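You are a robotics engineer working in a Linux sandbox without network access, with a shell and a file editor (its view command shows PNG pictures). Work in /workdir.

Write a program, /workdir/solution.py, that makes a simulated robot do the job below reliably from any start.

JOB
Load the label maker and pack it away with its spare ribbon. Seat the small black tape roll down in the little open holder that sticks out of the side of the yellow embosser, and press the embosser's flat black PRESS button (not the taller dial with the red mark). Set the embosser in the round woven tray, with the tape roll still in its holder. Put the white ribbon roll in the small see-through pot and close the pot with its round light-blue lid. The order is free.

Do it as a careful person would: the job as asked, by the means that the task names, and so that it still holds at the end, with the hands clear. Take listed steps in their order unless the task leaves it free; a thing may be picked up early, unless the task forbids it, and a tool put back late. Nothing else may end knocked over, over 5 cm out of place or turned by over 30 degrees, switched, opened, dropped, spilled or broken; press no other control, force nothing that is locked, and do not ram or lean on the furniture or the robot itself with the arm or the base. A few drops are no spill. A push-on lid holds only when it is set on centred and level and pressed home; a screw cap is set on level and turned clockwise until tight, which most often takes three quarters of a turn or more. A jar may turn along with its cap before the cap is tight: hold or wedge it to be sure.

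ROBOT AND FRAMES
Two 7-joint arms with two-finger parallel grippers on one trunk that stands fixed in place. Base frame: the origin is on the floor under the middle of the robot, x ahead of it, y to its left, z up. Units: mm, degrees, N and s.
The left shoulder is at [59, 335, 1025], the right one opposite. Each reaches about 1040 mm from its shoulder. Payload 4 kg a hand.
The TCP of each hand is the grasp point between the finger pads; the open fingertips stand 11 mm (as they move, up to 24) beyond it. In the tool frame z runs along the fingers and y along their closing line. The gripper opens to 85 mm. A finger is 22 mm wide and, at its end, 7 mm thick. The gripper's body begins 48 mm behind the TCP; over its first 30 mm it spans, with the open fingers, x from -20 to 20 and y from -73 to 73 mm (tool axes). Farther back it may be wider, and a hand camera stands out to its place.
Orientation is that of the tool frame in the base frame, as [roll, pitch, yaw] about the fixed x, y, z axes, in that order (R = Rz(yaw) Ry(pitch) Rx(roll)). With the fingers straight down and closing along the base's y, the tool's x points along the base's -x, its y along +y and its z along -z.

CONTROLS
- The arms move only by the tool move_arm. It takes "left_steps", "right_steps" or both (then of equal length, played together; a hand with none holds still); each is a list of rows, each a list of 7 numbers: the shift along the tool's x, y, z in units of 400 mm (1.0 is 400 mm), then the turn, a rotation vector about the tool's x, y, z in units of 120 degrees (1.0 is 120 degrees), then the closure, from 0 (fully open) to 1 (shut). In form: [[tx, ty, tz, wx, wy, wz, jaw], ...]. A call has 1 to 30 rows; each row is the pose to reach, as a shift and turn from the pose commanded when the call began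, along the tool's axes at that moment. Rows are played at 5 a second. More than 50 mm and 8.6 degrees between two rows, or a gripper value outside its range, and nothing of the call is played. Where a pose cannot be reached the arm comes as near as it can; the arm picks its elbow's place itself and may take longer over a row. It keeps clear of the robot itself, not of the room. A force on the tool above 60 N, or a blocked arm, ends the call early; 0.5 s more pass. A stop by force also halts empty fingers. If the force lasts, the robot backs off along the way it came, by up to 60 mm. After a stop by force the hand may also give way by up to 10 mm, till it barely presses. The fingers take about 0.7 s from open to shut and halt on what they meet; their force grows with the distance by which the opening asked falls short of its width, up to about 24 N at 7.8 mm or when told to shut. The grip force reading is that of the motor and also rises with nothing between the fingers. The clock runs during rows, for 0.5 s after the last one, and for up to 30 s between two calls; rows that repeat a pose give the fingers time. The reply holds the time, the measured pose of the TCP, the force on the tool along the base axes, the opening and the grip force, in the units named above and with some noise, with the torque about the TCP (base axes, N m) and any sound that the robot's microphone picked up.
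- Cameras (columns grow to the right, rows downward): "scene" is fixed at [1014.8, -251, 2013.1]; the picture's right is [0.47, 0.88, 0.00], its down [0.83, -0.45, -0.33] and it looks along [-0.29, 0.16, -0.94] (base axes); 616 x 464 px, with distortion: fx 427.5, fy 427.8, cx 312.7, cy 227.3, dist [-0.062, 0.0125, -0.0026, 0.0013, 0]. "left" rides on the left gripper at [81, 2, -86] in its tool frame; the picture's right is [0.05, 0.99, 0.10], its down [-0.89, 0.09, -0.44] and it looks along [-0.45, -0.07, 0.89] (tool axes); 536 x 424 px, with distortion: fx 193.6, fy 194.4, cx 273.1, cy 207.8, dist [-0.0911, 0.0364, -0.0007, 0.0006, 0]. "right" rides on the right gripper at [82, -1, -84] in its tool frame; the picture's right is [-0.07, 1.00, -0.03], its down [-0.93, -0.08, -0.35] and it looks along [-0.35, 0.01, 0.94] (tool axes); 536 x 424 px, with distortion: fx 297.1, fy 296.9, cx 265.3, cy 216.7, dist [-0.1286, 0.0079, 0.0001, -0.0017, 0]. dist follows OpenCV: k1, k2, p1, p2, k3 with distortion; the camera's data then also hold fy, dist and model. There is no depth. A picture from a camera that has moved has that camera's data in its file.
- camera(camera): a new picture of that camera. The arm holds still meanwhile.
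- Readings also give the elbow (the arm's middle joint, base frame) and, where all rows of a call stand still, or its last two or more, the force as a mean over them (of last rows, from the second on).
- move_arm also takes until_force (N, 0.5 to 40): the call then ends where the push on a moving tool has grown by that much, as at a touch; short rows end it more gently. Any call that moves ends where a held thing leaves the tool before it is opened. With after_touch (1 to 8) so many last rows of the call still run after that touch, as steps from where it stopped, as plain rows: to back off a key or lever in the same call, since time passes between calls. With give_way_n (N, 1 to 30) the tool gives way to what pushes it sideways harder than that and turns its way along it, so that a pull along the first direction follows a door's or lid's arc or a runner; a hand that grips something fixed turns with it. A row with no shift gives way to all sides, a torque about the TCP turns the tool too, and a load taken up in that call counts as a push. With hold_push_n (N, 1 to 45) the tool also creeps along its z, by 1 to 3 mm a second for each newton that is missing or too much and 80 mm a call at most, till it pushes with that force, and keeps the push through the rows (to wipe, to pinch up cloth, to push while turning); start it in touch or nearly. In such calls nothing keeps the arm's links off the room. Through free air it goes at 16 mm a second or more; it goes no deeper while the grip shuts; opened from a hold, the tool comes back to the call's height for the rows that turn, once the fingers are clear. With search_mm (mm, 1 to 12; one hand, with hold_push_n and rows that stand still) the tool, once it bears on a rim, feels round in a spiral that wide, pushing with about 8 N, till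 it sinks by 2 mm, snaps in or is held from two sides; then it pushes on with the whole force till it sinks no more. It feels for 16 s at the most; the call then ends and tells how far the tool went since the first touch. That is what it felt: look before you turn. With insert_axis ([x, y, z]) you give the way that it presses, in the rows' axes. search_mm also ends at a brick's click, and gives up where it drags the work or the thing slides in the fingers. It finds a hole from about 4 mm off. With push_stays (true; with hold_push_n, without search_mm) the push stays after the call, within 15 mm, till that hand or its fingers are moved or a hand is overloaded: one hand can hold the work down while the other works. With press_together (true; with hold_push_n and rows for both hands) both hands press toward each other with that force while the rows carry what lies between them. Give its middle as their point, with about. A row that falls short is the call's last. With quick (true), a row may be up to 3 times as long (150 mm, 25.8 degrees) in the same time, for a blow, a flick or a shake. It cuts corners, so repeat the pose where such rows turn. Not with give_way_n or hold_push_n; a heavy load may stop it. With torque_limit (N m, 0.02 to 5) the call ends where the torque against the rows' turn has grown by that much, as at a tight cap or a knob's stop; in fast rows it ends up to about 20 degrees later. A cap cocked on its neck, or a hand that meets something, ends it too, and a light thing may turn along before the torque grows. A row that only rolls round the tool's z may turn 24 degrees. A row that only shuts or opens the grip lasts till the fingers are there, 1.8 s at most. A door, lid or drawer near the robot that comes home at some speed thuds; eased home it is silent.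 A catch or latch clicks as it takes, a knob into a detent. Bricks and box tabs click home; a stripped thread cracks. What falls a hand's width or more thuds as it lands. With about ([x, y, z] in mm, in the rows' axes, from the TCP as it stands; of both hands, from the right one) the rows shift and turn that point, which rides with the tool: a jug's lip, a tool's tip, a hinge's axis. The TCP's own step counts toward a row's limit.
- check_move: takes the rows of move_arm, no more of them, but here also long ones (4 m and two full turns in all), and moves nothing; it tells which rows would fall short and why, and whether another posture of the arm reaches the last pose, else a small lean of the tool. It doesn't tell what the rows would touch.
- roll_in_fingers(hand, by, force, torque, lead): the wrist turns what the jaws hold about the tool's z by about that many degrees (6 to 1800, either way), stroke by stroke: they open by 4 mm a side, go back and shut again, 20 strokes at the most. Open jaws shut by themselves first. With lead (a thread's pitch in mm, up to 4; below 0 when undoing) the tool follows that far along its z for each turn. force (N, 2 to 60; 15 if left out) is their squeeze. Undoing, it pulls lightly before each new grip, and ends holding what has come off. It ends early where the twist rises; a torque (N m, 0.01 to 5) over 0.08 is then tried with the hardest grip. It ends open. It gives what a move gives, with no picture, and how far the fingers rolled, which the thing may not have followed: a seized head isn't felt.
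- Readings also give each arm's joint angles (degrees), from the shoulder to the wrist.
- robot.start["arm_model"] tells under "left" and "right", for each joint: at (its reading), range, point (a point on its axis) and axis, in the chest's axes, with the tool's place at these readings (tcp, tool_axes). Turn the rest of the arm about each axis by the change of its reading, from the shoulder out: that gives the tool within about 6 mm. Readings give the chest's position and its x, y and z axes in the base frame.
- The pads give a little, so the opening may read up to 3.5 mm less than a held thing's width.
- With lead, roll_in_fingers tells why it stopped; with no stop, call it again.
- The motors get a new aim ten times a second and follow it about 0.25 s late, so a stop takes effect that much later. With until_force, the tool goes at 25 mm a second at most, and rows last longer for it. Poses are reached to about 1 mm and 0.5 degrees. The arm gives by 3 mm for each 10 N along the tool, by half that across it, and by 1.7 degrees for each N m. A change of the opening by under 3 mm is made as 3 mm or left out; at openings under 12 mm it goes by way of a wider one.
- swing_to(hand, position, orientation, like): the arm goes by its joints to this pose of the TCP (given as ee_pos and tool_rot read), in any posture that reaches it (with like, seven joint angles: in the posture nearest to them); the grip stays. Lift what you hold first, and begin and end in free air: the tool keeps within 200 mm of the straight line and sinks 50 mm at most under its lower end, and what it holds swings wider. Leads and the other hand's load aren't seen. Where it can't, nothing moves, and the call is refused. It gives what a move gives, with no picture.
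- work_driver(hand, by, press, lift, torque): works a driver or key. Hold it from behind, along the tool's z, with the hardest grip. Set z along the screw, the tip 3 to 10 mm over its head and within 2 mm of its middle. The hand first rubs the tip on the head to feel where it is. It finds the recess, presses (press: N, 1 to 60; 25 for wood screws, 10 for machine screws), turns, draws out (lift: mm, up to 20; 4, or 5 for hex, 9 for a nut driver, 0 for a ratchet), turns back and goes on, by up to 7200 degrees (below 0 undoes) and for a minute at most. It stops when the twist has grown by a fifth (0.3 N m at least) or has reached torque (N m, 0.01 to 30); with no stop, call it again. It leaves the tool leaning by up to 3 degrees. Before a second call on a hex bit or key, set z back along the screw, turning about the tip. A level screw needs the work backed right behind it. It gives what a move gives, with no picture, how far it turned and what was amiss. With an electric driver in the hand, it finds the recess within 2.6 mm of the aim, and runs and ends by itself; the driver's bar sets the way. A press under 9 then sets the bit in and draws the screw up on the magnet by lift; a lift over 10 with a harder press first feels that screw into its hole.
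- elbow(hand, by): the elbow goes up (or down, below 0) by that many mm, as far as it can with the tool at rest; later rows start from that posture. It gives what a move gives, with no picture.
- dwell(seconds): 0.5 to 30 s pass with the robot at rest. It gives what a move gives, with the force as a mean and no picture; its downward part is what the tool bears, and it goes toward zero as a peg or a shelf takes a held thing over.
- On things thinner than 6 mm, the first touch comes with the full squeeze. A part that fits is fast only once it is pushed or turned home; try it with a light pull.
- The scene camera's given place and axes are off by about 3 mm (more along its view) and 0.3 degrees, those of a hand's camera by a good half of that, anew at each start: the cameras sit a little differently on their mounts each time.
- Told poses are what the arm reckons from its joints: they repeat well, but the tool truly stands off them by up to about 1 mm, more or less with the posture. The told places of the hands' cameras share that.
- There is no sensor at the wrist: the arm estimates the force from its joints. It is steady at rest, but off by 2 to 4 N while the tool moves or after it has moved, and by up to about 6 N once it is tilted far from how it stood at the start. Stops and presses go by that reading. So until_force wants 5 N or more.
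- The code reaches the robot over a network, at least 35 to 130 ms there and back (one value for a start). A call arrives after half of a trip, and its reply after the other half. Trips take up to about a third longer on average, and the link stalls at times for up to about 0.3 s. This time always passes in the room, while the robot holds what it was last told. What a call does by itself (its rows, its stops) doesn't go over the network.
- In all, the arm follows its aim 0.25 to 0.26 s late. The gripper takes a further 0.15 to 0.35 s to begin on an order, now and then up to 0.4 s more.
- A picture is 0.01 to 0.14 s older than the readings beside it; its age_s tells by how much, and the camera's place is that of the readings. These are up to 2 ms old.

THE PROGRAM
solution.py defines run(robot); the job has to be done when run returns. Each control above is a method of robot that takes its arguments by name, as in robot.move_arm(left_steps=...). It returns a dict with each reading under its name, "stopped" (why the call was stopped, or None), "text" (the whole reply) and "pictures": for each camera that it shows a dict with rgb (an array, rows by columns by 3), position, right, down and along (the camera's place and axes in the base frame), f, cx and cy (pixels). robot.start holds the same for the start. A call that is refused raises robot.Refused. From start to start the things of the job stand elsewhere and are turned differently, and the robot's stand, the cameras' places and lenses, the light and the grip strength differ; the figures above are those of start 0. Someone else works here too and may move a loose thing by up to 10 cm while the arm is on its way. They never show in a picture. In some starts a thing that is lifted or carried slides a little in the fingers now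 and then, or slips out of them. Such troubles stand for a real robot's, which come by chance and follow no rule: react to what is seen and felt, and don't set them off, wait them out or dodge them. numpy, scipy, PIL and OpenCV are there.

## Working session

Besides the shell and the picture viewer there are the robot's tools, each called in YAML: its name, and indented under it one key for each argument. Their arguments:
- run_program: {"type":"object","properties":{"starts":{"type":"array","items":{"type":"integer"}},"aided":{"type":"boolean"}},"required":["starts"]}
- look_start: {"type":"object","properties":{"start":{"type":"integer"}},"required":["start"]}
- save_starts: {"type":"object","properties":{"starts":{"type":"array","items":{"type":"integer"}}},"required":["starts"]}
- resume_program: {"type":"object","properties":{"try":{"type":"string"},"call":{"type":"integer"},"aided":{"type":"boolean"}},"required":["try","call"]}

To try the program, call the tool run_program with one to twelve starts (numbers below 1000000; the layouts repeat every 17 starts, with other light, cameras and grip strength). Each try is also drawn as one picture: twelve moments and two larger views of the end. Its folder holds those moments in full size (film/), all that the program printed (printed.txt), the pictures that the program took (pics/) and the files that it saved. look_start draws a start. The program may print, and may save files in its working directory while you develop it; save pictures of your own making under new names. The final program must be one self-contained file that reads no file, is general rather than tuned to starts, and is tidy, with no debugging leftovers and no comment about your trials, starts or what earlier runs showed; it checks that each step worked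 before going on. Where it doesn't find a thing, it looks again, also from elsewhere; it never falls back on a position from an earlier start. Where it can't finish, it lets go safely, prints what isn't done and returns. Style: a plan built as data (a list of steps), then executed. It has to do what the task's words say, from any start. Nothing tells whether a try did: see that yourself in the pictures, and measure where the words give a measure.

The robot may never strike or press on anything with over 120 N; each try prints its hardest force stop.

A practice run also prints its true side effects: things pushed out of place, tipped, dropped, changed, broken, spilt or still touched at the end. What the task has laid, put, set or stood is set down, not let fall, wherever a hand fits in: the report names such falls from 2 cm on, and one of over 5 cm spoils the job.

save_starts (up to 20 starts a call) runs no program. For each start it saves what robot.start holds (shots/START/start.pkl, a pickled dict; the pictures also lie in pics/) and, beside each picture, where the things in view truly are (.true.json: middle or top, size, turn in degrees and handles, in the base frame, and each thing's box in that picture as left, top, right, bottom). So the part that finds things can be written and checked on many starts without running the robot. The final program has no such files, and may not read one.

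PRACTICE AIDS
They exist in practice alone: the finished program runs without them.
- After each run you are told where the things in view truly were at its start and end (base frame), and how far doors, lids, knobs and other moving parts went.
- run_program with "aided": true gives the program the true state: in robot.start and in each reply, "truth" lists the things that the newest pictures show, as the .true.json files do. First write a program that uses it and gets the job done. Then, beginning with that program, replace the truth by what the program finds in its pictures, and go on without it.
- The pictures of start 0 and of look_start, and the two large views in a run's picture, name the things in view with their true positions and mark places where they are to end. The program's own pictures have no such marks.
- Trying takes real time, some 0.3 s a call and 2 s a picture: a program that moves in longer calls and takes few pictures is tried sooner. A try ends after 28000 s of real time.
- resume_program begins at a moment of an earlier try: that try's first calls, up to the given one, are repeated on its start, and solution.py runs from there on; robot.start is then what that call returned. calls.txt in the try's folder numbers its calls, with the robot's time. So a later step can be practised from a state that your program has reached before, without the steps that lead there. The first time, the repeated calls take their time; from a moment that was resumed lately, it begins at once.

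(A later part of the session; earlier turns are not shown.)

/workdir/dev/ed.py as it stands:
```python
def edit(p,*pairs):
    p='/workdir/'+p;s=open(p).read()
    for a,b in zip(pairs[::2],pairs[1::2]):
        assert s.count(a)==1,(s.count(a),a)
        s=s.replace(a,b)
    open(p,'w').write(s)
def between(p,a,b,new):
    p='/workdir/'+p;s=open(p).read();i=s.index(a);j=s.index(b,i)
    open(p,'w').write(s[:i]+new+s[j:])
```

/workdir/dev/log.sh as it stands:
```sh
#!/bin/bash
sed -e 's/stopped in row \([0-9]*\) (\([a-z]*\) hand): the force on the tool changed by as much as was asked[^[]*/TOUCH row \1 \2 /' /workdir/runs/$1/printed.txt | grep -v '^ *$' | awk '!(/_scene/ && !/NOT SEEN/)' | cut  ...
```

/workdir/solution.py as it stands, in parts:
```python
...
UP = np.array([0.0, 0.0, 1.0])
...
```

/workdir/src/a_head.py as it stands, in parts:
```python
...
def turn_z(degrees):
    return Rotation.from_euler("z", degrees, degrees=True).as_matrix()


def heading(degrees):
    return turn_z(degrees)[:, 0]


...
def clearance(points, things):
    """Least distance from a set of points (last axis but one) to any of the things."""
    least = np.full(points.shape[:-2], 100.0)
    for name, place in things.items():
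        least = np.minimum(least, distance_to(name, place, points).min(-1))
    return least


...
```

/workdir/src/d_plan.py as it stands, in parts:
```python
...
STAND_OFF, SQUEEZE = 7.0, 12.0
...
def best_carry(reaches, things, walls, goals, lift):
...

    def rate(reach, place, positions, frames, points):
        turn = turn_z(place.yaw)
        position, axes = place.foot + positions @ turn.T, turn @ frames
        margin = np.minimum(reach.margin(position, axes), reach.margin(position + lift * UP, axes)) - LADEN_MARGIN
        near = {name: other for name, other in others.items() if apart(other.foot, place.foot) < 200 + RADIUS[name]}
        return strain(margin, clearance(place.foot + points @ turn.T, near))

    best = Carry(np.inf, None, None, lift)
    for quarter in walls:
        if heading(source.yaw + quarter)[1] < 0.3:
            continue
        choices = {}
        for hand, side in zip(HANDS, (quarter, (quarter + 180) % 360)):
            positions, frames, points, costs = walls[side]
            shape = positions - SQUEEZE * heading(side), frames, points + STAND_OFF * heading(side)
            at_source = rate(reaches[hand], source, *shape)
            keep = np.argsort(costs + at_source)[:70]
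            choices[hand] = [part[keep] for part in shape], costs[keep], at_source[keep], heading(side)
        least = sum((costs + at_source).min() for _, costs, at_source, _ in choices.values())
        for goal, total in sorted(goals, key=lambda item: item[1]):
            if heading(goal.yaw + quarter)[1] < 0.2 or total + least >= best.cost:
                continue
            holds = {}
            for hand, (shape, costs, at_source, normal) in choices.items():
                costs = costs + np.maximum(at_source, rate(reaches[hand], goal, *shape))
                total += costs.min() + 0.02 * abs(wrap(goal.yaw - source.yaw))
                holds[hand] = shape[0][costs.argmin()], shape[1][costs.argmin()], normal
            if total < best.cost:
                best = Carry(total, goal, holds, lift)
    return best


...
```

```bash
cd /workdir/dev; python - <<'E'
from ed import *
edit('src/d_plan.py',
'''            for hand, (shape, costs, at_source, normal) in choices.items():
                costs = costs + np.maximum(at_source, rate(reaches[hand], goal, *shape))
''','''            for hand, (shape, costs, at_source, normal) in choices.items():
                costs = costs + np.maximum(at_source, rate(reaches[hand], goal, normal, *shape))
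''',
'''            positions, frames, points, costs = walls[side]
            shape = positions - SQUEEZE * heading(side), frames, points + STAND_OFF * heading(side)
            at_source = rate(reaches[hand], source, *shape)
''','''            *shape, costs = walls[side]
            at_source = rate(reaches[hand], source, heading(side), *shape)
''',
'''    def rate(reach, place, positions, frames, points):
        turn = turn_z(place.yaw)
        position, axes = place.foot + positions @ turn.T, turn @ frames
''','''    def rate(reach, place, normal, positions, frames, points):
        turn = turn_z(place.yaw)
        position, axes = place.foot + (positions - SQUEEZE * normal) @ turn.T, turn @ frames
''',
'''clearance(place.foot + points @ turn.T, near)''','''clearance(place.foot + (points + STAND_OFF * normal) @ turn.T, near)''')
E
cd ..; dev/log.sh 025_start63 190 | sed -n '/pick_up lid/,$p'; dev/log.sh 025_start68 250 | tail -16 | head -6;  dev/log.sh 025_start63 190 | grep -B4 "swing home" | tail -5
```

```text
#129 t247.3 pick_up lid
    131_left lid [651.4 160.3 901.5] 0.0 like 1.50 err [-0.6 -0.7 -1.5] 0.0 tilt 0
    lower short 0.0 give [-0.  -1.4 -0.1]
    134_left stands_at lid [0.2 0.2 0. ] 1.00
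#135 t256.6 put_in_place lid
      ~ lid now [ 718.  167. 1006.] (was [652. 161. 903.]) tilt 0
    138_left held lean 21 gap 69.7 drift [ 0.1 -2.1  0. ] offset [  7.1  -0.7 -20.2] true [  7.1   0.9 -19. ] tilt 0
    138_left pot [794.3 115.1 901.5] 0.0 like 1.20 err [-0.7 -1.9 -1.5] 0.0 tilt 0
    lower short 0.0 give [-0.3 -2.   0.1]
      ~ lid now [766. 135. 962.] (was [ 718.  167. 1006.]) tilt 0
    141_left held lean 21 gap 69.7 drift [ 0.1 -2.1  0. ] offset [  7.1  -0.7 -20.2] true [  7.1   0.3 -18.8] tilt 0
    141_left stands_at pot [-0.2 -0.2  0. ] 1.00
    #143 t267.2 TOUCH row 10 left [] [([792.4, 113.6, 970.5], [1.8, -2.0, 2.1], 69.7)]
    #144 t268.6 TOUCH row 5 left [] [([792.3, 113.7, 970.4], [0.9, -2.0, 2.2], 69.7)]
    lower short 12.2 give [0. 0. 0.]
    #147 t277.1 TOUCH row 5 left [] [([802.3, 112.3, 970.2], [0.2, -2.2, 1.7], 69.7)]
    #148 t278.4 TOUCH row 4 left [] [([801.9, 111.9, 970.0], [0.8, -1.8, 1.9], 69.7)]
    lower short 13.9 give [0. 0. 0.]
Setback: the lid didn't go over the pot's rim
#150 t281.8 set_aside
    lower short 0.0 give [ 1.1 -0.6  1.1]
#155 t296.9 survey
      ~ ribbon now [802. 115. 907.] (was [795. 120. 907.]) tilt 0
      ~ pot now [802. 112. 903.] (was [795. 117. 903.]) tilt 0
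#156 t296.9 pick_up lid
      ~ lid now [733. 188. 903.] (was [766. 135. 962.]) tilt 0
    158_left lid [732.6 187.2 901.5] 0.0 like 1.50 err [-0.4 -0.8 -1.5] 0.0 tilt 0
    lower short 0.0 give [-0.3  0.3 -1.8]
    161_left stands_at lid [ 0.4 -0.6  0. ] 1.00
#162 t309.3 put_in_place lid
      ~ lid now [ 718.  168. 1006.] (was [733. 188. 903.]) tilt 0
    165_left held lean 21 gap 68.9 drift [0.5 0.2 0. ] offset [  5.3   0.  -19.1] true [  6.3   0.6 -18.7] tilt 0
    165_left pot [801.6 110.5 901.5] 0.0 like 1.20 err [-0.4 -1.5 -1.5] 0.0 tilt 0
    lower short 0.0 give [ 0.7  0.4 -0.9]
      ~ lid now [774. 133. 960.] (was [ 718.  168. 1006.]) tilt 0
    168_left held lean 21 gap 68.9 drift [0. 0. 0.] offset [  5.8  -0.2 -18.9] true [  6.    1.1 -18.5] tilt 0
    168_left stands_at pot [ 0.1 -0.3  0. ] 1.00
    #170 t318.8 TOUCH row 8 left [] [([798.4, 107.9, 969.5], [0.9, -1.9, 2.2], 68.9)]
    #171 t320.4 TOUCH row 5 left [] [([798.1, 107.8, 969.4], [1.1, -1.8, 1.8], 68.9)]
    lower short 12.9 give [0. 0. 0.]
    #174 t328.9 TOUCH row 5 left ['heard: snap'] [([808.0, 106.4, 963.7], [0.5, -1.6, 0.6], 68.9)]
    #175 t330.6 TOUCH row 5 left [] [([807.5, 106.4, 963.8], [-0.3, -1.8, 2.1], 68.9)]
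    lower short 8.7 give [0. 0. 0.]
      ~ lid now [800. 111. 944.] (was [774. 133. 960.]) tilt 0
    180_left lid [799.5 110.2 944.5] 0.0 like 1.49 err [-0.5 -0.8  0.5] 0.0 tilt 0
#181 t340.4 survey
Done: the arms are ready
Done: the counter's height is known
Done: the left camera is trued up
Done: the right camera is trued up
Not done: the embosser stands in the tray
Done: the tape roll sits in its holder
Done: the PRESS button has been pressed
Done: the ribbon roll lies in the pot
Done: the pot is closed with its lid
calls 182
    lower short 0.0 give [-0.4 -0.3 -0.7]
    #155 t271.2  ['heard: snap'] [([818.6, 262.7, 980.5], [-7.6, 0.1, 29.6], 0.0)]
    #156 t272.7 stopped in row 2 (left hand): the arm was blocked; the commanded pose is now the measured one ['stops so far: 1'] [([819.9, 262.6, 981.1], [-2.8, -1.4, -0.2], 0.0)]
#159 t278.9 survey
      ~ ribbon now [820. 259. 908.] (was [816. 260. 908.]) tilt 0
      ~ pot now [819. 262. 904.] (was [815. 263. 904.]) tilt 0
    078_left stands_at embosser [-1.5  1.4  0. ] 0.95
    #79 t164.1 TOUCH row 6 left [] [([808.5, 25.2, 970.6], [0.6, -2.2, 1.8], 0.0), ([827.7, -157.2, 967.3], [-1.5, -2.1, -1.3], 0.0)]
    #80 t165.4 TOUCH row 4 left [] [([809.0, 26.5, 970.8], [0.4, -2.5, 2.5], 0.0), ([826.7, -155.7, 962.0], [-0.9, -1.7, -1.4], 0.0)]
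Setback: the hands didn't get beside the embosser
    swing home right t 178.7
```

```bash
cd /workdir; dev/log.sh 025_start68 150 | tail -19 | head -4; sed -n 141,157p runs/025_start68/calls.txt | tr '\n' ';'; cat src/[abcd]*.py > solution.py; cat >> solution.py <<'E'

def run(robot):
    np.set_printoptions(suppress=True,precision=1,linewidth=200)
    r=robot.start;h='left'
    A=Rotation.from_euler('xyz',r[h+'_tool_rot'],degrees=True).as_matrix()
    def show(t,r): print(t,r['time_s'],r[h+'_ee_pos'],r[h+'_tool_rot'],r[h+'_wrist_force'],r['stopped'],[l for l in r['text'].split('\n') if not l.startswith(('left','right','time','chest','stopped','truth'))])
    show('start',r)
    for f in (8,16,24,32,38,44):
        try: show(f,robot.move_arm(left_steps=[[0,0,0,0,0,0,1]]*8,hold_push_n=f,insert_axis=(-UP@A).tolist()))
        except robot.Refused as e: print(e)
    show('up',robot.move_arm(left_steps=[[*(UP@A*k*8/400),0,0,0,1] for k in range(1,9)]))
    robot.camera(camera='left')
E
```

```text
    142_left lid [815.6 263.3 946.5] 0.0 like 1.36 err [ 0.6  0.3 -0.5] 0.0 tilt 0
#142 t257.4 press lid snap
    144_left lid [815.7 263.3 946.5] 0.0 like 1.50 err [ 0.7  0.3 -0.5] 0.0 tilt 0
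    lower short 0.0 give [-0.4 -0.3 -0.7]
141 257.4 s move_arm;142 257.4 s camera;143 258.4 s move_arm;144 258.5 s camera;145 260.5 s move_arm;146 262.5 s move_arm;147 263.6 s move_arm;148 264.6 s move_arm;149 265.5 s move_arm;150 266.5 s move_arm;151 267.4 s move_arm;152 268.4 s move_arm;153 269.3 s move_arm;154 270.2 s move_arm;155 271.2 s move_arm;156 272.7 s move_arm;157 273.9 s move_arm;
```

resume_program:
  try: "025_start68"
  call: 146
  aided: true

```text
start 68: the program ran to its end; ended at 279 s after 8 calls; force stops 0; side effects: none; picture: runs/026_start68/film.png
truly, at the start (base frame, mm): embossing tape roll middle [639.0, -203.0, 910.0], turned 17.0 degrees; tape embosser tape bay top [825.0, -166.0, 913.0], turned -105.0 degrees; tape embosser press button middle [866.0, -108.0, 953.0], slid to -0.0 (shut 0.0, open 3.0); tape embosser middle [817.0, -118.0, 927.0], turned -105.0 degrees; seagrass tray middle [725.0, -442.0, 928.0], turned -8.0 degrees; ribbon roll middle [641.0, -70.0, 914.0], turned 81.0 degrees; weaning pot middle [815.0, 263.0, 928.0], turned 95.0 degrees; lid middle [688.0, 242.0, 909.0], turned -123.0 degrees; stain brush middle [722.0, 342.0, 921.0], turned 13.0 degrees
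truly, at the end (base frame, mm): embossing tape roll middle [764.0, -234.0, 920.0], turned 71.0 degrees; tape embosser tape bay top [764.0, -233.0, 913.0], turned -107.0 degrees; tape embosser press button middle [807.0, -177.0, 953.0], slid to -0.0 (shut 0.0, open 3.0); tape embosser middle [758.0, -184.0, 927.0], turned -107.0 degrees; seagrass tray middle [725.0, -442.0, 928.0], turned -8.0 degrees; weaning pot middle [832.0, 261.0, 928.0], turned 96.0 degrees; lid middle [832.0, 261.0, 950.0], turned -70.0 degrees; worn sock middle [897.0, 323.0, 907.0], its own corners [[865.0, 407.0, 907.0], [860.0, 247.0, 907.0], [924.0, 240.0, 907.0], [933.0, 398.0, 908.0]], 100% lying open; stain brush middle [722.0, 342.0, 921.0], turned 13.0 degrees; worn sock middle [886.0, 133.0, 907.0], its own corners [[850.0, 215.0, 907.0], [851.0, 55.0, 908.0], [919.0, 51.0, 907.0], [918.0, 211.0, 908.0]], 100% lying open; wooden laundry paddle middle [956.0, 137.0, 908.0], turned -88.0 degrees; stained shirt middle [738.0, 490.0, 917.0], turned -92.0 degrees; washing soda tub middle [1070.0, 146.0, 947.0], turned -58.0 degrees; worn sock middle [904.0, 512.0, 907.0], its own corners [[882.0, 599.0, 907.0], [855.0, 441.0, 907.0], [922.0, 425.0, 907.0], [949.0, 584.0, 907.0]], 100% lying open; soaking bowl middle [1111.0, 405.0, 947.0], turned -93.0 degrees; tape embosser size wheel middle [730.0, -153.0, 960.0], turned to 0.0 degrees (shut 0.0, open 180.0)
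truly, parts that move: tape embosser press button slides from 0 (shut) to 3 (open) mm: -0 at the start, -0 to 3 on the way, -0 at the end; tape embosser size wheel turns from 0 (shut) to 180 (open) degrees: 0 at the start, 0 to 0 on the way, 0 at the end; sorting island colours bin turns from 0 (shut) to 38 (open) degrees: -0 at the start, -0 to -0 on the way, -0 at the end; sorting island darks bin turns from 0 (shut) to 38 (open) degrees: -0 at the start, -0 to -0 on the way, -0 at the end
start 262.5 [816.1, 263.0, 985.5] [179.9, -21.2, -5.1] [-1.8, -0.8, -1.9] None []
8 264.6 [817.1, 262.9, 982.0] [180.0, -21.9, -5.1] [-2.8, -0.5, 7.7] None []
16 266.8 [817.6, 263.0, 981.7] [180.0, -22.5, -5.1] [-4.2, 0.0, 15.4] None []
24 268.9 [818.2, 262.7, 981.4] [180.0, -23.0, -5.1] [-6.7, 0.3, 23.6] None []
32 271.6 [819.8, 262.6, 981.2] [-179.9, -23.3, -5.2] [-2.6, 0.0, -0.5] stopped in row 8 (left hand): the arm was blocked; the commanded pose is now the measured one ['heard: snap', 'stops so far: 1']
38 274.3 [824.8, 262.4, 981.2] [-179.8, -25.7, -5.2] [-4.2, -0.4, 0.3] stopped in row 8 (left hand): the arm was blocked; the commanded pose is now the measured one ['stops so far: 2']
44 276.9 [831.3, 262.0, 980.9] [-179.8, -28.4, -5.3] [-3.0, -1.4, 1.1] stopped in row 8 (left hand): the arm was blocked; the commanded pose is now the measured one ['stops so far: 3']
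up 279.1 [823.5, 262.4, 1042.4] [-179.8, -28.3, -5.2] [-2.3, -0.7, -0.9] None ['stops so far: 3']
```

```bash
cd /workdir && ls && ls dev src runs | head -100 && wc -l src/*.py && cat dev/build.sh && cat src/a_head.py
```

```text
dev
pics
runs
shots
solution.py
src
start0
dev:
aid.py
base.py
build.sh
cam.py
carry.sh
draw.py
ed.py
fk.py
g.png
grid.py
hook.py
lib.py
log.sh
m0.png
m1.png
m2.png
m3.png
m4.png
mont.py
pics.py
sum.sh
t1.py
t10.py
t11.py
t12.py
t13.py
t2.py
t3.py
t4.py
t5.py
t6.py
t7.py
t8.py
t9.py
tab.py
x1.py
x2.py
x3.py

runs:
002_start0
003_start0
004_start14
005_start0
005_start5
006_start14
007_start14
011_start1
011_start3
011_start5
012_start1
012_start5
013_start0
013_start1
013_start12
013_start3
013_start7
013_start8
014_start7
015_start7
016_start7
017_start7
018_start7
019_start1
019_start10
019_start11
019_start12
019_start2
019_start4
019_start6
019_start7
019_start8
019_start9
020_start12
020_start13
020_start15
020_start16
020_start17
020_start18
020_start20
020_start22
020_start29
020_start31
020_start32
020_start33
021_start17
021_start22
021_start34
021_start46
022_start17
023_start17
024_start17
025_start17
025_start24
025_start25
025_start26
025_start27
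025_start28
025_start29
  184 src/a_head.py
  346 src/b_see.py
  126 src/c_rig.py
  218 src/d_plan.py
  498 src/e_job.py
   55 src/f_run.py
 1427 total
#!/bin/bash
cd /workdir; cat src/*.py > solution.py; [ "$1" = dev ] && cat dev/aid.py >> solution.py; python -m py_compile solution.py; rm -rf __pycache__; wc -l solution.py
"""Load the label maker, set it in the tray, and shut the spare ribbon in its pot."""
import copy
from collections import namedtuple
from functools import partial

import cv2
import numpy as np
from scipy import ndimage
from scipy.spatial.transform import Rotation

HANDS = ("left", "right")
UP = np.array([0.0, 0.0, 1.0])

# Shapes of the things, in mm; heights count from the thing's foot.
RADIUS = {"tape": 16.0, "ribbon": 17.5, "lid": 35.0, "pot": 31.0, "tray": 153.0}
HEIGHT = {"tape": 12.0, "ribbon": 20.0, "lid": 9.6, "pot": 47.3, "tray": 48.0, "embosser": 45.0}
TRAY_FLOOR, TRAY_FLOOR_RADIUS = 5.3, 128.0
POT_FLOOR, LID_SEAT = 4.0, 43.0
# The embosser's own frame: origin under the body's middle, x to the holder, y to the button.
BODY_HALF, BODY_ROUNDING = np.array([45.0, 80.0]), 10.0
HOLDER_AT, HOLDER_HALF, HOLDER_FLOOR, HOLDER_RIM = np.array([66.0, 20.0]), 22.3, 9.7, 19.0
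BUTTON_AT, BUTTON_RADIUS, BUTTON_TOP = np.array([0.0, 45.0]), 17.2, 52.0
DIAL_AT, DIAL_RADIUS, DIAL_TOP = np.array([0.0, -35.0]), 19.0, 65.3


class Setback(Exception):
    """A step did not go as meant and has to be taken up again."""


# ---------------------------------------------------------------- geometry

def turn_z(degrees):
    return Rotation.from_euler("z", degrees, degrees=True).as_matrix()


def heading(degrees):
    return turn_z(degrees)[:, 0]


def bearing(vector):
    return np.degrees(np.arctan2(vector[1], vector[0]))


def wrap(degrees):
    return (degrees + 180.0) % 360.0 - 180.0


def norm(vectors):
    return np.linalg.norm(vectors, axis=-1)


def unit(vectors):
    return vectors / np.maximum(norm(vectors), 1e-9)[..., None]


def apart(a, b):
    """Distance between two places as seen from above."""
    return norm(a[..., :2] - b[..., :2])


def at_height(place, z):
    return np.array([place[0], place[1], z], float)


def circle(count):
    angles = np.arange(count) * 2 * np.pi / count
    return np.column_stack([np.cos(angles), np.sin(angles), np.zeros(count)])


def leaning(azimuth, lean):
    """Tool axes with a level closing line, the fingers and the camera toward the azimuth."""
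    pitch = Rotation.from_euler("y", lean, degrees=True).as_matrix()
    return turn_z(azimuth) @ np.diag([1.0, -1.0, -1.0]) @ pitch


class Place(namedtuple("Place", "foot yaw", defaults=(0.0,))):
    """Where a thing stands: the middle of its foot, and its turn in degrees."""

    def point(self, offset, height=0.0):
        return self.foot + turn_z(self.yaw) @ at_height(offset, height)

    def raised(self, height):
        return Place(self.foot + height * UP, self.yaw)

    def local(self, points):
        return (points - self.foot) @ turn_z(self.yaw)


def tip_length(gap):
    """How far the fingertips stand beyond the TCP: they swing on links as the jaws move."""
    return np.sqrt(57.15 ** 2 - (gap / 2 - 6.0) ** 2) - 32.8


def hand_points(gap):
    """Points on the skin of the gripper, its camera and the wrist, in tool axes."""
    tip, inner = tip_length(gap), gap / 2
    sections = [(tip, 11, inner, inner + 7.5), (tip - 14, 11, inner, inner + 8), (tip - 23, 12, inner, inner + 13),
                (tip - 30, 13, inner, inner + 18), (tip - 44, 19, inner + 6, inner + 21),
                (tip - 48, 13, inner + 20, inner + 38), (-48, 20, 0, 22 + 0.2 * gap),
                (-48, 12, 30, 53 + 0.27 * gap), (-66, 12, 30, 63 + 0.13 * gap)]
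    points = [(x, side * y, z) for z, half, near, far in sections for x in (-half, 0, half)
              for y in (near, (near + far) / 2, far) for side in (-1, 1)]
    points += [(x, y, z) for x, z in ((62, -88), (98, -72), (112, -100)) for y in (-24, 0, 24)]
    for z, radius in ((-80, 48), (-100, 54), (-125, 54), (-160, 50), (-220, 50), (-310, 58)):
        points += list(radius * circle(12) + z * UP)
    return np.unique(np.array(points, float), axis=0)


def outside(sideways, above):
    """Distance to an upright solid, from the distances beside it and above it."""
    beyond = np.hypot(np.maximum(sideways, 0), np.maximum(above, 0))
    return beyond + np.minimum(np.maximum(sideways, above), 0)


def distance_to(name, place, points):
    """Distance from each point to a thing; below zero inside it."""
    local = place.local(points)
    flat, z = local[..., :2], local[..., 2]
    if name == "embosser":
        holder = outside((np.abs(flat - HOLDER_AT) - HOLDER_HALF).max(-1), z - HOLDER_RIM)
        return np.minimum(holder, distance_to("body", place, points))
    if name == "body":
        return np.min([outside((np.abs(flat) - BODY_HALF).max(-1), z - HEIGHT["embosser"]),
                       outside(norm(flat - BUTTON_AT) - BUTTON_RADIUS, z - BUTTON_TOP) - 3,
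                       outside(norm(flat - DIAL_AT) - DIAL_RADIUS, z - DIAL_TOP) - 5], axis=0)
    if name == "tray":
        wall = np.interp(z, [0, HEIGHT[name]], [TRAY_FLOOR_RADIUS + 9, RADIUS[name] - 7])
        return outside(np.abs(norm(flat) - wall) - 8, z - HEIGHT[name])
    return outside(norm(flat) - RADIUS[name], z - HEIGHT[name])


def clearance(points, things):
    """Least distance from a set of points (last axis but one) to any of the things."""
    least = np.full(points.shape[:-2], 100.0)
    for name, place in things.items():
        least = np.minimum(least, distance_to(name, place, points).min(-1))
    return least


class Reach:
    """What one arm can reach with its elbow up."""

    def __init__(self, start, hand):
        model = start["arm_model"][hand]
        joints = np.array(model["point"], float)
        self.shoulder = start["chest position"] + at_height(joints[0], joints[1, 2]) @ start["chest axes"]
        self.upper = norm(joints[3] - joints[1])
        self.fore = norm(joints[5] - joints[3])
        self.tool = norm(np.array(model["tcp"]) - joints[5])
        self.longest = self.upper + self.fore - 8.0

    def margin(self, position, axes):
        """Room left to the arm's limits (mm or degrees); below zero the pose is out of reach."""
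        finger = axes[..., :, 2]
        wrist = position - self.tool * finger - self.shoulder
        span = norm(wrist)
        out = unit(wrist)
        lift = unit(UP - out * out[..., 2:])
        cosine = np.clip((self.fore ** 2 + span ** 2 - self.upper ** 2) / (2 * self.fore * span), -1, 1)
        cosine, sine = cosine[..., None], np.sqrt(1 - cosine ** 2)[..., None]
        forearm, under = cosine * out - sine * lift, -sine * out - cosine * lift
        along = (forearm * finger).sum(-1)[..., None]

        def angle(a, b):
            return np.degrees(np.arccos(np.clip((unit(a) * b).sum(-1), -1, 1)))

        bend = angle(forearm, finger)
        twist = angle(finger - along * forearm, under)
        roll = angle(forearm - along * finger, axes[..., :, 0])
        return np.min([self.longest - span, 2 * (113 - bend), 2 * (bend - 12), 140 - twist, 150 - roll], axis=0)

    def eased(self, position, axes, spare=4.0):
        """The tool axes, leant toward the shoulder just as far as the position needs."""
        home = self.shoulder - position
        distance, back = norm(home), -axes[:, 2]
        cosine = (distance ** 2 + self.tool ** 2 - (self.longest - spare) ** 2) / (2 * distance * self.tool)
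        excess = np.arccos(np.clip(back @ unit(home), -1, 1)) - np.arccos(np.clip(cosine, -1, 1))
        if excess <= 0:
            return axes
        return Rotation.from_rotvec(unit(np.cross(back, home)) * excess).as_matrix() @ axes

    def azimuth(self, position):
        return bearing(position - self.shoulder)
```

```bash
cd /workdir && cat src/b_see.py
```

```text
# ---------------------------------------------------------------- seeing

LIGHT, YELLOW, RED = range(3)
WORK_AREA = (np.array([440.0, -640.0]), np.array([1000.0, 540.0]))
GRID = 2.0
LEAST_LIKENESS = {"tray": 0.15, "embosser": 0.35, "lid": 0.45, "pot": 0.25, "tape": 0.15, "ribbon": 0.4}


class View:
    """A picture as brightness, yellowness and redness, looked up by place in the room."""

    def __init__(self, picture):
        self.picture = picture
        self.position = np.array(picture["position"], float)
        self.axes = np.column_stack([picture["right"], picture["down"], picture["along"]])
        red, green, blue = np.moveaxis(np.asarray(picture["rgb"], np.float32), 2, 0)
        warm = (red + green) / 2
        self.layers = np.dstack([np.log((red + green + blue) / 3 + 20), (warm - blue) / (warm + blue + 30),
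                                 (red - 2 * green + blue) / (red + green + blue + 30)])

    def project(self, points):
        ray = (points - self.position) @ self.axes
        x, y = np.moveaxis(ray[..., :2] / np.maximum(ray[..., 2:], 1.0), -1, 0)
        r2 = x * x + y * y
        k1, k2, p1, p2, k3 = self.picture.get("dist", np.zeros(5))
        inner = np.minimum(r2, 2.0)
        gain = 1 + inner * (k1 + inner * (k2 + inner * k3))
        u = x * gain + (2 * p1 * x * y + p2 * (r2 + 2 * x * x)) * (r2 < 2.0)
        v = y * gain + (p1 * (r2 + 2 * y * y) + 2 * p2 * x * y) * (r2 < 2.0)
        focal = self.picture["f"]
        return np.stack([self.picture["cx"] + focal * u,
                         self.picture["cy"] + self.picture.get("fy", focal) * v], -1)

    def hide(self, points):
        """Blank out what lies behind a convex body."""
        hull = cv2.convexHull(np.clip(self.project(points), -4000, 4000).astype(np.int32))
        mask = cv2.fillConvexPoly(np.zeros(self.layers.shape[:2], np.uint8), hull, 1)
        self.layers[cv2.dilate(mask, np.ones((7, 7), np.uint8)) > 0] = np.nan

    def placed_like(self, other):
        """This picture as if taken from where the other one was: for what rides with the camera."""
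        view = copy.copy(self)
        view.position, view.axes = other.position, other.axes
        return view

    def at_level(self, point, z):
        """The place at height z that is seen in the same direction as the point."""
        ray = point - self.position
        return self.position + ray * (z - self.position[2]) / ray[2]

    def sample(self, points):
        pixels = np.clip(self.project(points), -100, 4000).astype(np.float32)
        return cv2.remap(self.layers, pixels, None, cv2.INTER_LINEAR, borderValue=(np.nan,) * 3)


class Map:
    """A view laid flat on a level plane, with rings of samples round each of its points."""

    def __init__(self, view, area, z, margin=50, grid=GRID):
        self.grid, self.pad = grid, int(margin / grid) + 1
        xs, ys = (low + grid * np.arange(-self.pad, int((high - low) / grid) + 1 + self.pad)
                  for low, high in zip(*area))
        points = np.dstack([*np.meshgrid(xs, ys, indexing="ij"), np.full((len(xs), len(ys)), z)])
        self.layers = np.mean([view.sample(points + 0.4 * grid * d) for d in circle(4)], axis=0)
        self.points = self.moved(points, 0, 0)

    def moved(self, image, i, j):
        return image[self.pad + i:image.shape[0] - self.pad + i, self.pad + j:image.shape[1] - self.pad + j]

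    def ring(self, layer, radius, count=12):
        image = self.layers[..., layer] if np.isscalar(layer) else layer
        steps = np.rint(circle(count)[:, :2] * radius / self.grid).astype(int)
        return np.array([self.moved(image, i, j) for i, j in steps])

    def peaks(self, score, count):
        score = cv2.blur(np.nan_to_num(score, nan=-1.0).astype(np.float32), (2, 2), anchor=(0, 0))
        tops = np.argwhere(score == ndimage.maximum_filter(score, 13))
        tops = sorted(map(tuple, tops), key=lambda at: -score[at])[:count]
        return [(self.points[at] + [self.grid / 2, self.grid / 2, 0], float(score[at])) for at in tops]


def most(contrast, spare):
    """The contrast that holds all round a ring, but for a few spare directions."""
    return np.sort(np.nan_to_num(contrast, nan=-0.05), axis=0)[spare]


def tape_score(flat):
    band = flat.ring(LIGHT, 11)
    plain = flat.ring(YELLOW, 24) - flat.ring(YELLOW, 11)
    return np.min([most(flat.ring(LIGHT, 1) - band, 2) / 0.25, most(plain, 4) / 0.06,
                   most(flat.ring(YELLOW, 24) - flat.ring(YELLOW, 1), 4) / 0.04], axis=0)


def ribbon_score(flat):
    band = flat.ring(YELLOW, 12)
    return np.min([most(flat.ring(YELLOW, 1) - band, 1) / 0.03, most(flat.ring(YELLOW, 26) - band, 3) / 0.05,
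                   (most(flat.ring(LIGHT, 12) - flat.ring(LIGHT, 26), 5) + 0.2) / 0.15], axis=0)


def disc_yellow(flat, radius):
    return np.fmax.reduce([flat.ring(YELLOW, share * radius) for share in (0.2, 0.5, 0.82)])


def lid_score(flat):
    light = np.concatenate([flat.ring(LIGHT, 8), flat.ring(LIGHT, 24)])
    uneven = most(light, 21) + most(-light, 21)
    pale = most(light, 12) - most(flat.ring(LIGHT, 48), 9)
    blue = most(flat.ring(YELLOW, 42) - disc_yellow(flat, RADIUS["lid"]), 3)
    return 2 * np.tanh(blue / 0.2) - 2 * np.maximum(uneven - 0.1, 0) + 4 * np.minimum(pale + 0.15, 0)


def pot_score(flat):
    inside, around, rim = disc_yellow(flat, RADIUS["pot"]), flat.ring(YELLOW, 38), flat.ring(LIGHT, 28)
    edge = np.fmax((around - inside) / 0.05, (rim - flat.ring(LIGHT, 38)) / 0.15)
    shape = np.min([most(edge, 2), most(around - inside, 5) / 0.07, most(most(around, 7) - inside, 1) / 0.05], axis=0)
    pale = most(rim, 6) - most(flat.ring(LIGHT, 44), 9)
    return 2 * np.tanh(shape / 1.5) + 4 * np.minimum(pale + 0.3, 0)


SCORES = {"tape": tape_score, "ribbon": ribbon_score, "lid": lid_score, "pot": pot_score}


def spot_round(view, name, area, floor):
    flat = Map(view, area, floor + HEIGHT[name])
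    return [(Place(at_height(point, floor)), score) for point, score in flat.peaks(SCORES[name](flat), 5)]


def spot_tray(view, area, floor):
    """The tray's woven wall is a wide ring, darker than its floor and yellower than what lies round it."""
    flat = Map(view, area, floor + HEIGHT["tray"] - 6, margin=175, grid=4.0)
    light = ndimage.convolve(flat.layers[..., LIGHT], np.full((3, 3), 1 / 9))
    dark = flat.ring(light, 105, 32) - flat.ring(light, 140, 32)
    yellow = flat.ring(YELLOW, 144, 32) - flat.ring(YELLOW, 166, 32)
    wall = np.clip(np.minimum(dark / 0.15, yellow / 0.07), -0.5, 1.5)
    score = np.nansum(wall, axis=0) / np.maximum(np.isfinite(wall).sum(axis=0), 20)
    return [(Place(at_height(point, floor)), value) for point, value in flat.peaks(score, 2)]


def spot_embosser(view, area, floor):
    """Two dull discs on yellow, the right way apart; the red mark and the holder tell which is which."""
    discs = []
    for top in (BUTTON_TOP - 2, DIAL_TOP - 9):
        flat = Map(view, (area[0] - 45, area[1] + 45), floor + top)
        discs.append(flat.peaks(most(flat.ring(YELLOW, 28) - flat.ring(YELLOW, 13), 3), 5))
    found = []
    patch = np.array([radius * circle(16) for radius in (3, 6, 9, 12)])
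    for button, button_score in discs[0]:
        for dial, dial_score in discs[1]:
            if abs(apart(button, dial) - norm(BUTTON_AT - DIAL_AT)) > 12:
                continue
            yaw = wrap(bearing(button - dial) - 90)
            middle = Place(at_height((button + dial) / 2, floor), yaw)
            place = Place(middle.point(-(BUTTON_AT + DIAL_AT) / 2), yaw)
            red, other, holder, bare = (
                np.nan_to_num(view.sample(place.point(offset, top) + patch)[..., layer])
                for offset, top, layer in ((DIAL_AT, DIAL_TOP, RED), (BUTTON_AT, BUTTON_TOP, RED),
                                           (HOLDER_AT + [6, 0], HOLDER_RIM, YELLOW),
                                           (-HOLDER_AT - [6, 0], HOLDER_RIM, YELLOW)))
            sense = 2 * (np.percentile(red, 96) - np.percentile(other, 96)) + holder.mean() - bare.mean()
            found.append((place, min(button_score, dial_score) / 0.22 + np.clip(2 * sense, -0.5, 0.2)))
    return sorted(found, key=lambda item: -item[1])


def spot(view, name, area, floor):
    """Likely places of a thing, the best first, with scores that pass 1 for a good likeness."""
    if name == "tray":
        return spot_tray(view, area, floor)
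    if name == "embosser":
        return spot_embosser(view, area, floor)
    return spot_round(view, name, area, floor)


def edge(points, normals, change, bloom):
    """Rows of: a point, its outward normal, how the layers change across it, and the way blur moves it."""
    return np.column_stack([points, normals, np.tile([*change, bloom], (len(points), 1))])


def silhouette(points, normals, camera, low, high, rounding=0.0):
    """The outline of upright walls: their foot where they face the camera, else their top."""
    ray = camera - points - (low + high) / 2 * UP
    facing = (ray * normals).sum(-1, keepdims=True)
    grazed = unit(ray[:, 2:] * normals - facing * UP)
    return points + np.where(facing > 0, low + rounding, high - rounding) * UP + rounding * (grazed - normals), normals


def embosser_edges(place, camera):
    ring, turn = circle(24), turn_z(place.yaw)
    edges = [edge(place.point(BUTTON_AT, BUTTON_TOP) + BUTTON_RADIUS * ring, ring, (0, 6, 0), -1),
             edge(place.point(DIAL_AT, DIAL_TOP) + DIAL_RADIUS * ring, ring, (0, 6, 0), -1)]
    for normal in circle(4):
        along = np.cross(UP, normal)
        depth, length = np.abs(normal[:2]) @ BODY_HALF, np.abs(along[:2]) @ BODY_HALF - BODY_ROUNDING - 2
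        wall = depth * normal + np.linspace(-length, length, int(length / 4))[:, None] * along
        walls = [(wall[apart(wall, HOLDER_AT) > 36], (0.0, HEIGHT["embosser"], BODY_ROUNDING), (0, -10, 0))]
        if normal[0] > -0.5:
            side = at_height(HOLDER_AT, 0) + HOLDER_HALF * normal + np.linspace(-16, 16, 12)[:, None] * along
            walls.append((side[side[:, 0] > BODY_HALF[0] + 12], (HOLDER_RIM - 2, HOLDER_RIM), (-4, -10, 0)))
        for points, heights, change in walls:
            normals = np.tile(turn @ normal, (len(points), 1))
            edges.append(edge(*silhouette(place.foot + points @ turn.T, normals, camera, *heights), change, 0.5))
    return edges


def outline(name, place, camera):
    if name == "embosser":
        return embosser_edges(place, camera)
    if name == "tray":
        ring = circle(96)
        rim = place.foot + (HEIGHT[name] - 2) * UP + (RADIUS[name] - 5) * ring
        inside_shows = (unit(camera - rim) * ring).sum(-1) < 0.12
        return [edge(rim[inside_shows], ring[inside_shows], (3, -8, 0), 0)]
    ring, small = circle(48), circle(24)
    base, top = place.foot + RADIUS[name] * ring, HEIGHT[name] * UP
    if name == "tape":
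        return [edge(place.foot + top + 6 * small, small, (-4, 0, 0), 1),
                edge(*silhouette(base, ring, camera, 0, HEIGHT[name]), (2.5, 7, 0), -1)]
    if name == "ribbon":
        return [edge(place.foot + top + 5 * small, small, (3, -16, 0), -1), edge(base + top, ring, (-4, 10, 0), 1)]
    if name == "lid":
        return [edge(*silhouette(base, ring, camera, 4, HEIGHT[name] - 1), (0, 14, 0), 1)]
    return [edge(base + top, ring, (-4, 16, 0), 1)]


def edge_offsets(view, edges, reach):
    """How far outward each edge is seen from where it is expected, and how clear it is (1 and more is clear)."""
    points, normals, change = edges[:, :3], edges[:, 3:6], edges[:, 6:9]
    pixel = norm(points.mean(0) - view.position) / view.picture["f"]
    reach = max(reach, 1.5 * pixel)
    count = int(4 * reach / pixel) + 6
    steps = np.arange(-count, count + 1) * pixel / 4
    profile = (view.sample(points[:, None] + steps[:, None] * normals[:, None]) * change[:, None]).sum(-1)
    profile = ndimage.convolve1d(profile, np.array([1, 2, 3, 2, 1]) / 9, axis=1, mode="nearest")
    rise, steps = profile[:, 10:] - profile[:, :-10], steps[5:-5]
    seen = np.isfinite(rise[:, np.abs(steps) <= 1.5 * pixel]).all(1)
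    rise = np.nan_to_num(rise)
    best = (rise * np.exp(-0.5 * (steps / reach) ** 2)).argmax(1)
    clear = rise[np.arange(len(rise)), best]
    crest = np.maximum(rise - 0.7 * clear[:, None], 0) * (np.abs(steps - steps[best, None]) < 2 * pixel) + 1e-9
    return crest @ steps / crest.sum(1), np.where(seen, clear, np.nan), pixel


def fit(view, name, place, showing=0.55):
    """Shift a thing till its outline lies on the picture's edges; also gives the share that does.

    The share is of the part in view, which counts as no less than `showing` of the whole.
    """
    start = place.foot
    for reach in (16.0, 10.0, 5.0, 3.0, 3.0) if name == "tray" else (7.0, 4.0, 2.5, 2.0, 2.0):
        edges = np.vstack(outline(name, place, view.position))
        offsets, clear, pixel = edge_offsets(view, edges, reach)
        points, normals = edges[:, :3], edges[:, 3:6]
        rays = points - view.position
        slopes = np.column_stack([normals[:, :2], (normals * rays).sum(-1) / -rays[:, 2],
                                  np.radians(np.cross(points - place.foot, normals)[:, 2]), edges[:, 9]])
        damping = np.diag([0.01, 0.01, (pixel / 8) ** 2, 0.01, 2.0])
        pull = damping @ [0, 0, start[2] - place.foot[2], 0, 0]
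        misses = np.zeros(len(edges))
        for _ in range(6):
            weights = np.clip(np.nan_to_num(clear), 0, 1.5) ** 2 / (1 + (misses / (0.4 * pixel + 0.25 * reach)) ** 2) ** 2
            change = np.linalg.solve((slopes.T * weights) @ slopes + damping, (slopes.T * weights) @ offsets + pull)
            misses = offsets - slopes @ change
        place = Place(place.foot + change[:3] / max(1, norm(change[:3]) / 15), place.yaw + change[3])
    good = (np.nan_to_num(clear) > 0.6) & (np.abs(misses) < 0.5 * pixel + 0.4 + apart(points, place.foot) / 100)
    return place, good.sum() / max(np.isfinite(clear).sum(), showing * len(edges))


def fit_at_height(view, name, place, **options):
    """The same fit, for a thing whose height is known."""
    found, share = fit(view, name, place, **options)
    top = view.at_level(found.foot + HEIGHT[name] * UP, place.foot[2] + HEIGHT[name])
    return Place(top - HEIGHT[name] * UP, wrap(found.yaw)), share


def sightings(view, name, area, floor, expected=None):
    """Places in an area where a thing seems to stand at that height, each with its likeness."""
    candidates = spot(view, name, area, floor)
    if expected and name not in SCORES:
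        candidates.append((expected, 1.0))
    found = []
    for rough, score in candidates:
        if score > 0.2:
            place, share = fit_at_height(view, name, rough)
            found.append((place, min(score, 1.5) * share ** 2))
    if name == "pot":
        lids = [lid for lid, likeness in sightings(view, "lid", area, floor) if likeness > 1.0]
        tops = [view.at_level(lid.foot + HEIGHT["lid"] * UP, floor + HEIGHT[name]) for lid in lids]
        found = [item for item in found if all(apart(item[0].foot, top) > 30 for top in tops)]
    return [item for item in found if item[1] > LEAST_LIKENESS[name]]


def stands_at(view, name, place, within=5.0):
    """Whether what shows of a thing, from close by, bears out its place."""
    part, showing = (HOLDER_AT, 0.18) if name == "embosser" else ((0, 0), 0.45)
    found, share = fit_at_height(view, name, place, showing=showing)
    return share > 0.45 and apart(found.point(part), place.point(part)) < within


def drift(before, after, name, foot):
    """How far the pattern on a thing's top has moved between two views, whatever lies behind the thing."""
    grid, pad = 0.5, 24
    count = int(RADIUS[name] / grid) + pad
    steps = grid * np.arange(-count, count + 1)
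    top = np.dstack([*np.meshgrid(steps, steps, indexing="ij"), np.full((len(steps),) * 2, HEIGHT[name])])
    first, second = (np.nan_to_num(np.dstack(np.gradient(
        ndimage.gaussian_filter(view.sample(foot + top)[..., LIGHT], 1.0, truncate=2)))) for view in (before, after))
    face = norm(top[..., :2]) < RADIUS[name] - 3
    strong = np.percentile(norm(first)[face], 85) + 1e-4
    first, second = ((slopes / (norm(slopes) + strong)[..., None]).astype(np.float32) for slopes in (first, second))
    inner = np.s_[pad:-pad, pad:-pad]
    match = np.nan_to_num(cv2.matchTemplate(second, first[inner], cv2.TM_CCORR_NORMED,
                                            mask=face[inner].astype(np.uint8)), posinf=0.0)
    return at_height(grid * (np.array(np.unravel_index(match.argmax(), match.shape)) - pad), 0.0)


def pot_is_filled(view, pot):
    """A roll in the pot, whichever way up, is a bright patch with shade round it; it shows only from above."""
    top = pot.foot + 30 * UP
    if unit(view.position - top)[2] < 0.96 or norm(view.position - top) > 400:
        return False
    middle, wall = (view.sample(top + np.array([radius * circle(24) for radius in radii]))[..., LIGHT]
                    for radii in ((3, 6, 9, 12), (17, 19, 21)))
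    return np.percentile(middle, 80) - np.percentile(wall, 20) > 0.5 and stands_at(view, "pot", pot)


def around(point, reach):
    return point[:2] - reach, point[:2] + reach


class BareCounter:
    """How much bare wood lies round each point of the work area."""

    def __init__(self, view, floor, things):
        flat = Map(view, WORK_AREA, floor, margin=0, grid=4.0)
        beside = [place.foot + 50 * circle(24) for name, place in things.items() if name in SCORES]
        wood = np.nanmedian(view.sample(np.array(beside)) if beside else flat.layers, axis=(0, 1))
        light, yellow = (np.nan_to_num(flat.layers[..., layer] - wood[layer], nan=1.0) for layer in (LIGHT, YELLOW))
        rough = ndimage.morphological_gradient(ndimage.gaussian_filter(light, 0.6), 3)
        bare = (np.abs(light) < 0.3) & (np.abs(yellow) < 0.07) & (rough < 0.13)
        self.points = flat.points
        self.room = flat.moved(ndimage.distance_transform_edt(bare), 0, 0) * flat.grid
        self.grid = flat.grid

    def at(self, points):
        cells = (points[..., :2] - self.points[0, 0, :2]) / self.grid
        return ndimage.map_coordinates(self.room, np.moveaxis(cells, -1, 0), order=1)
```

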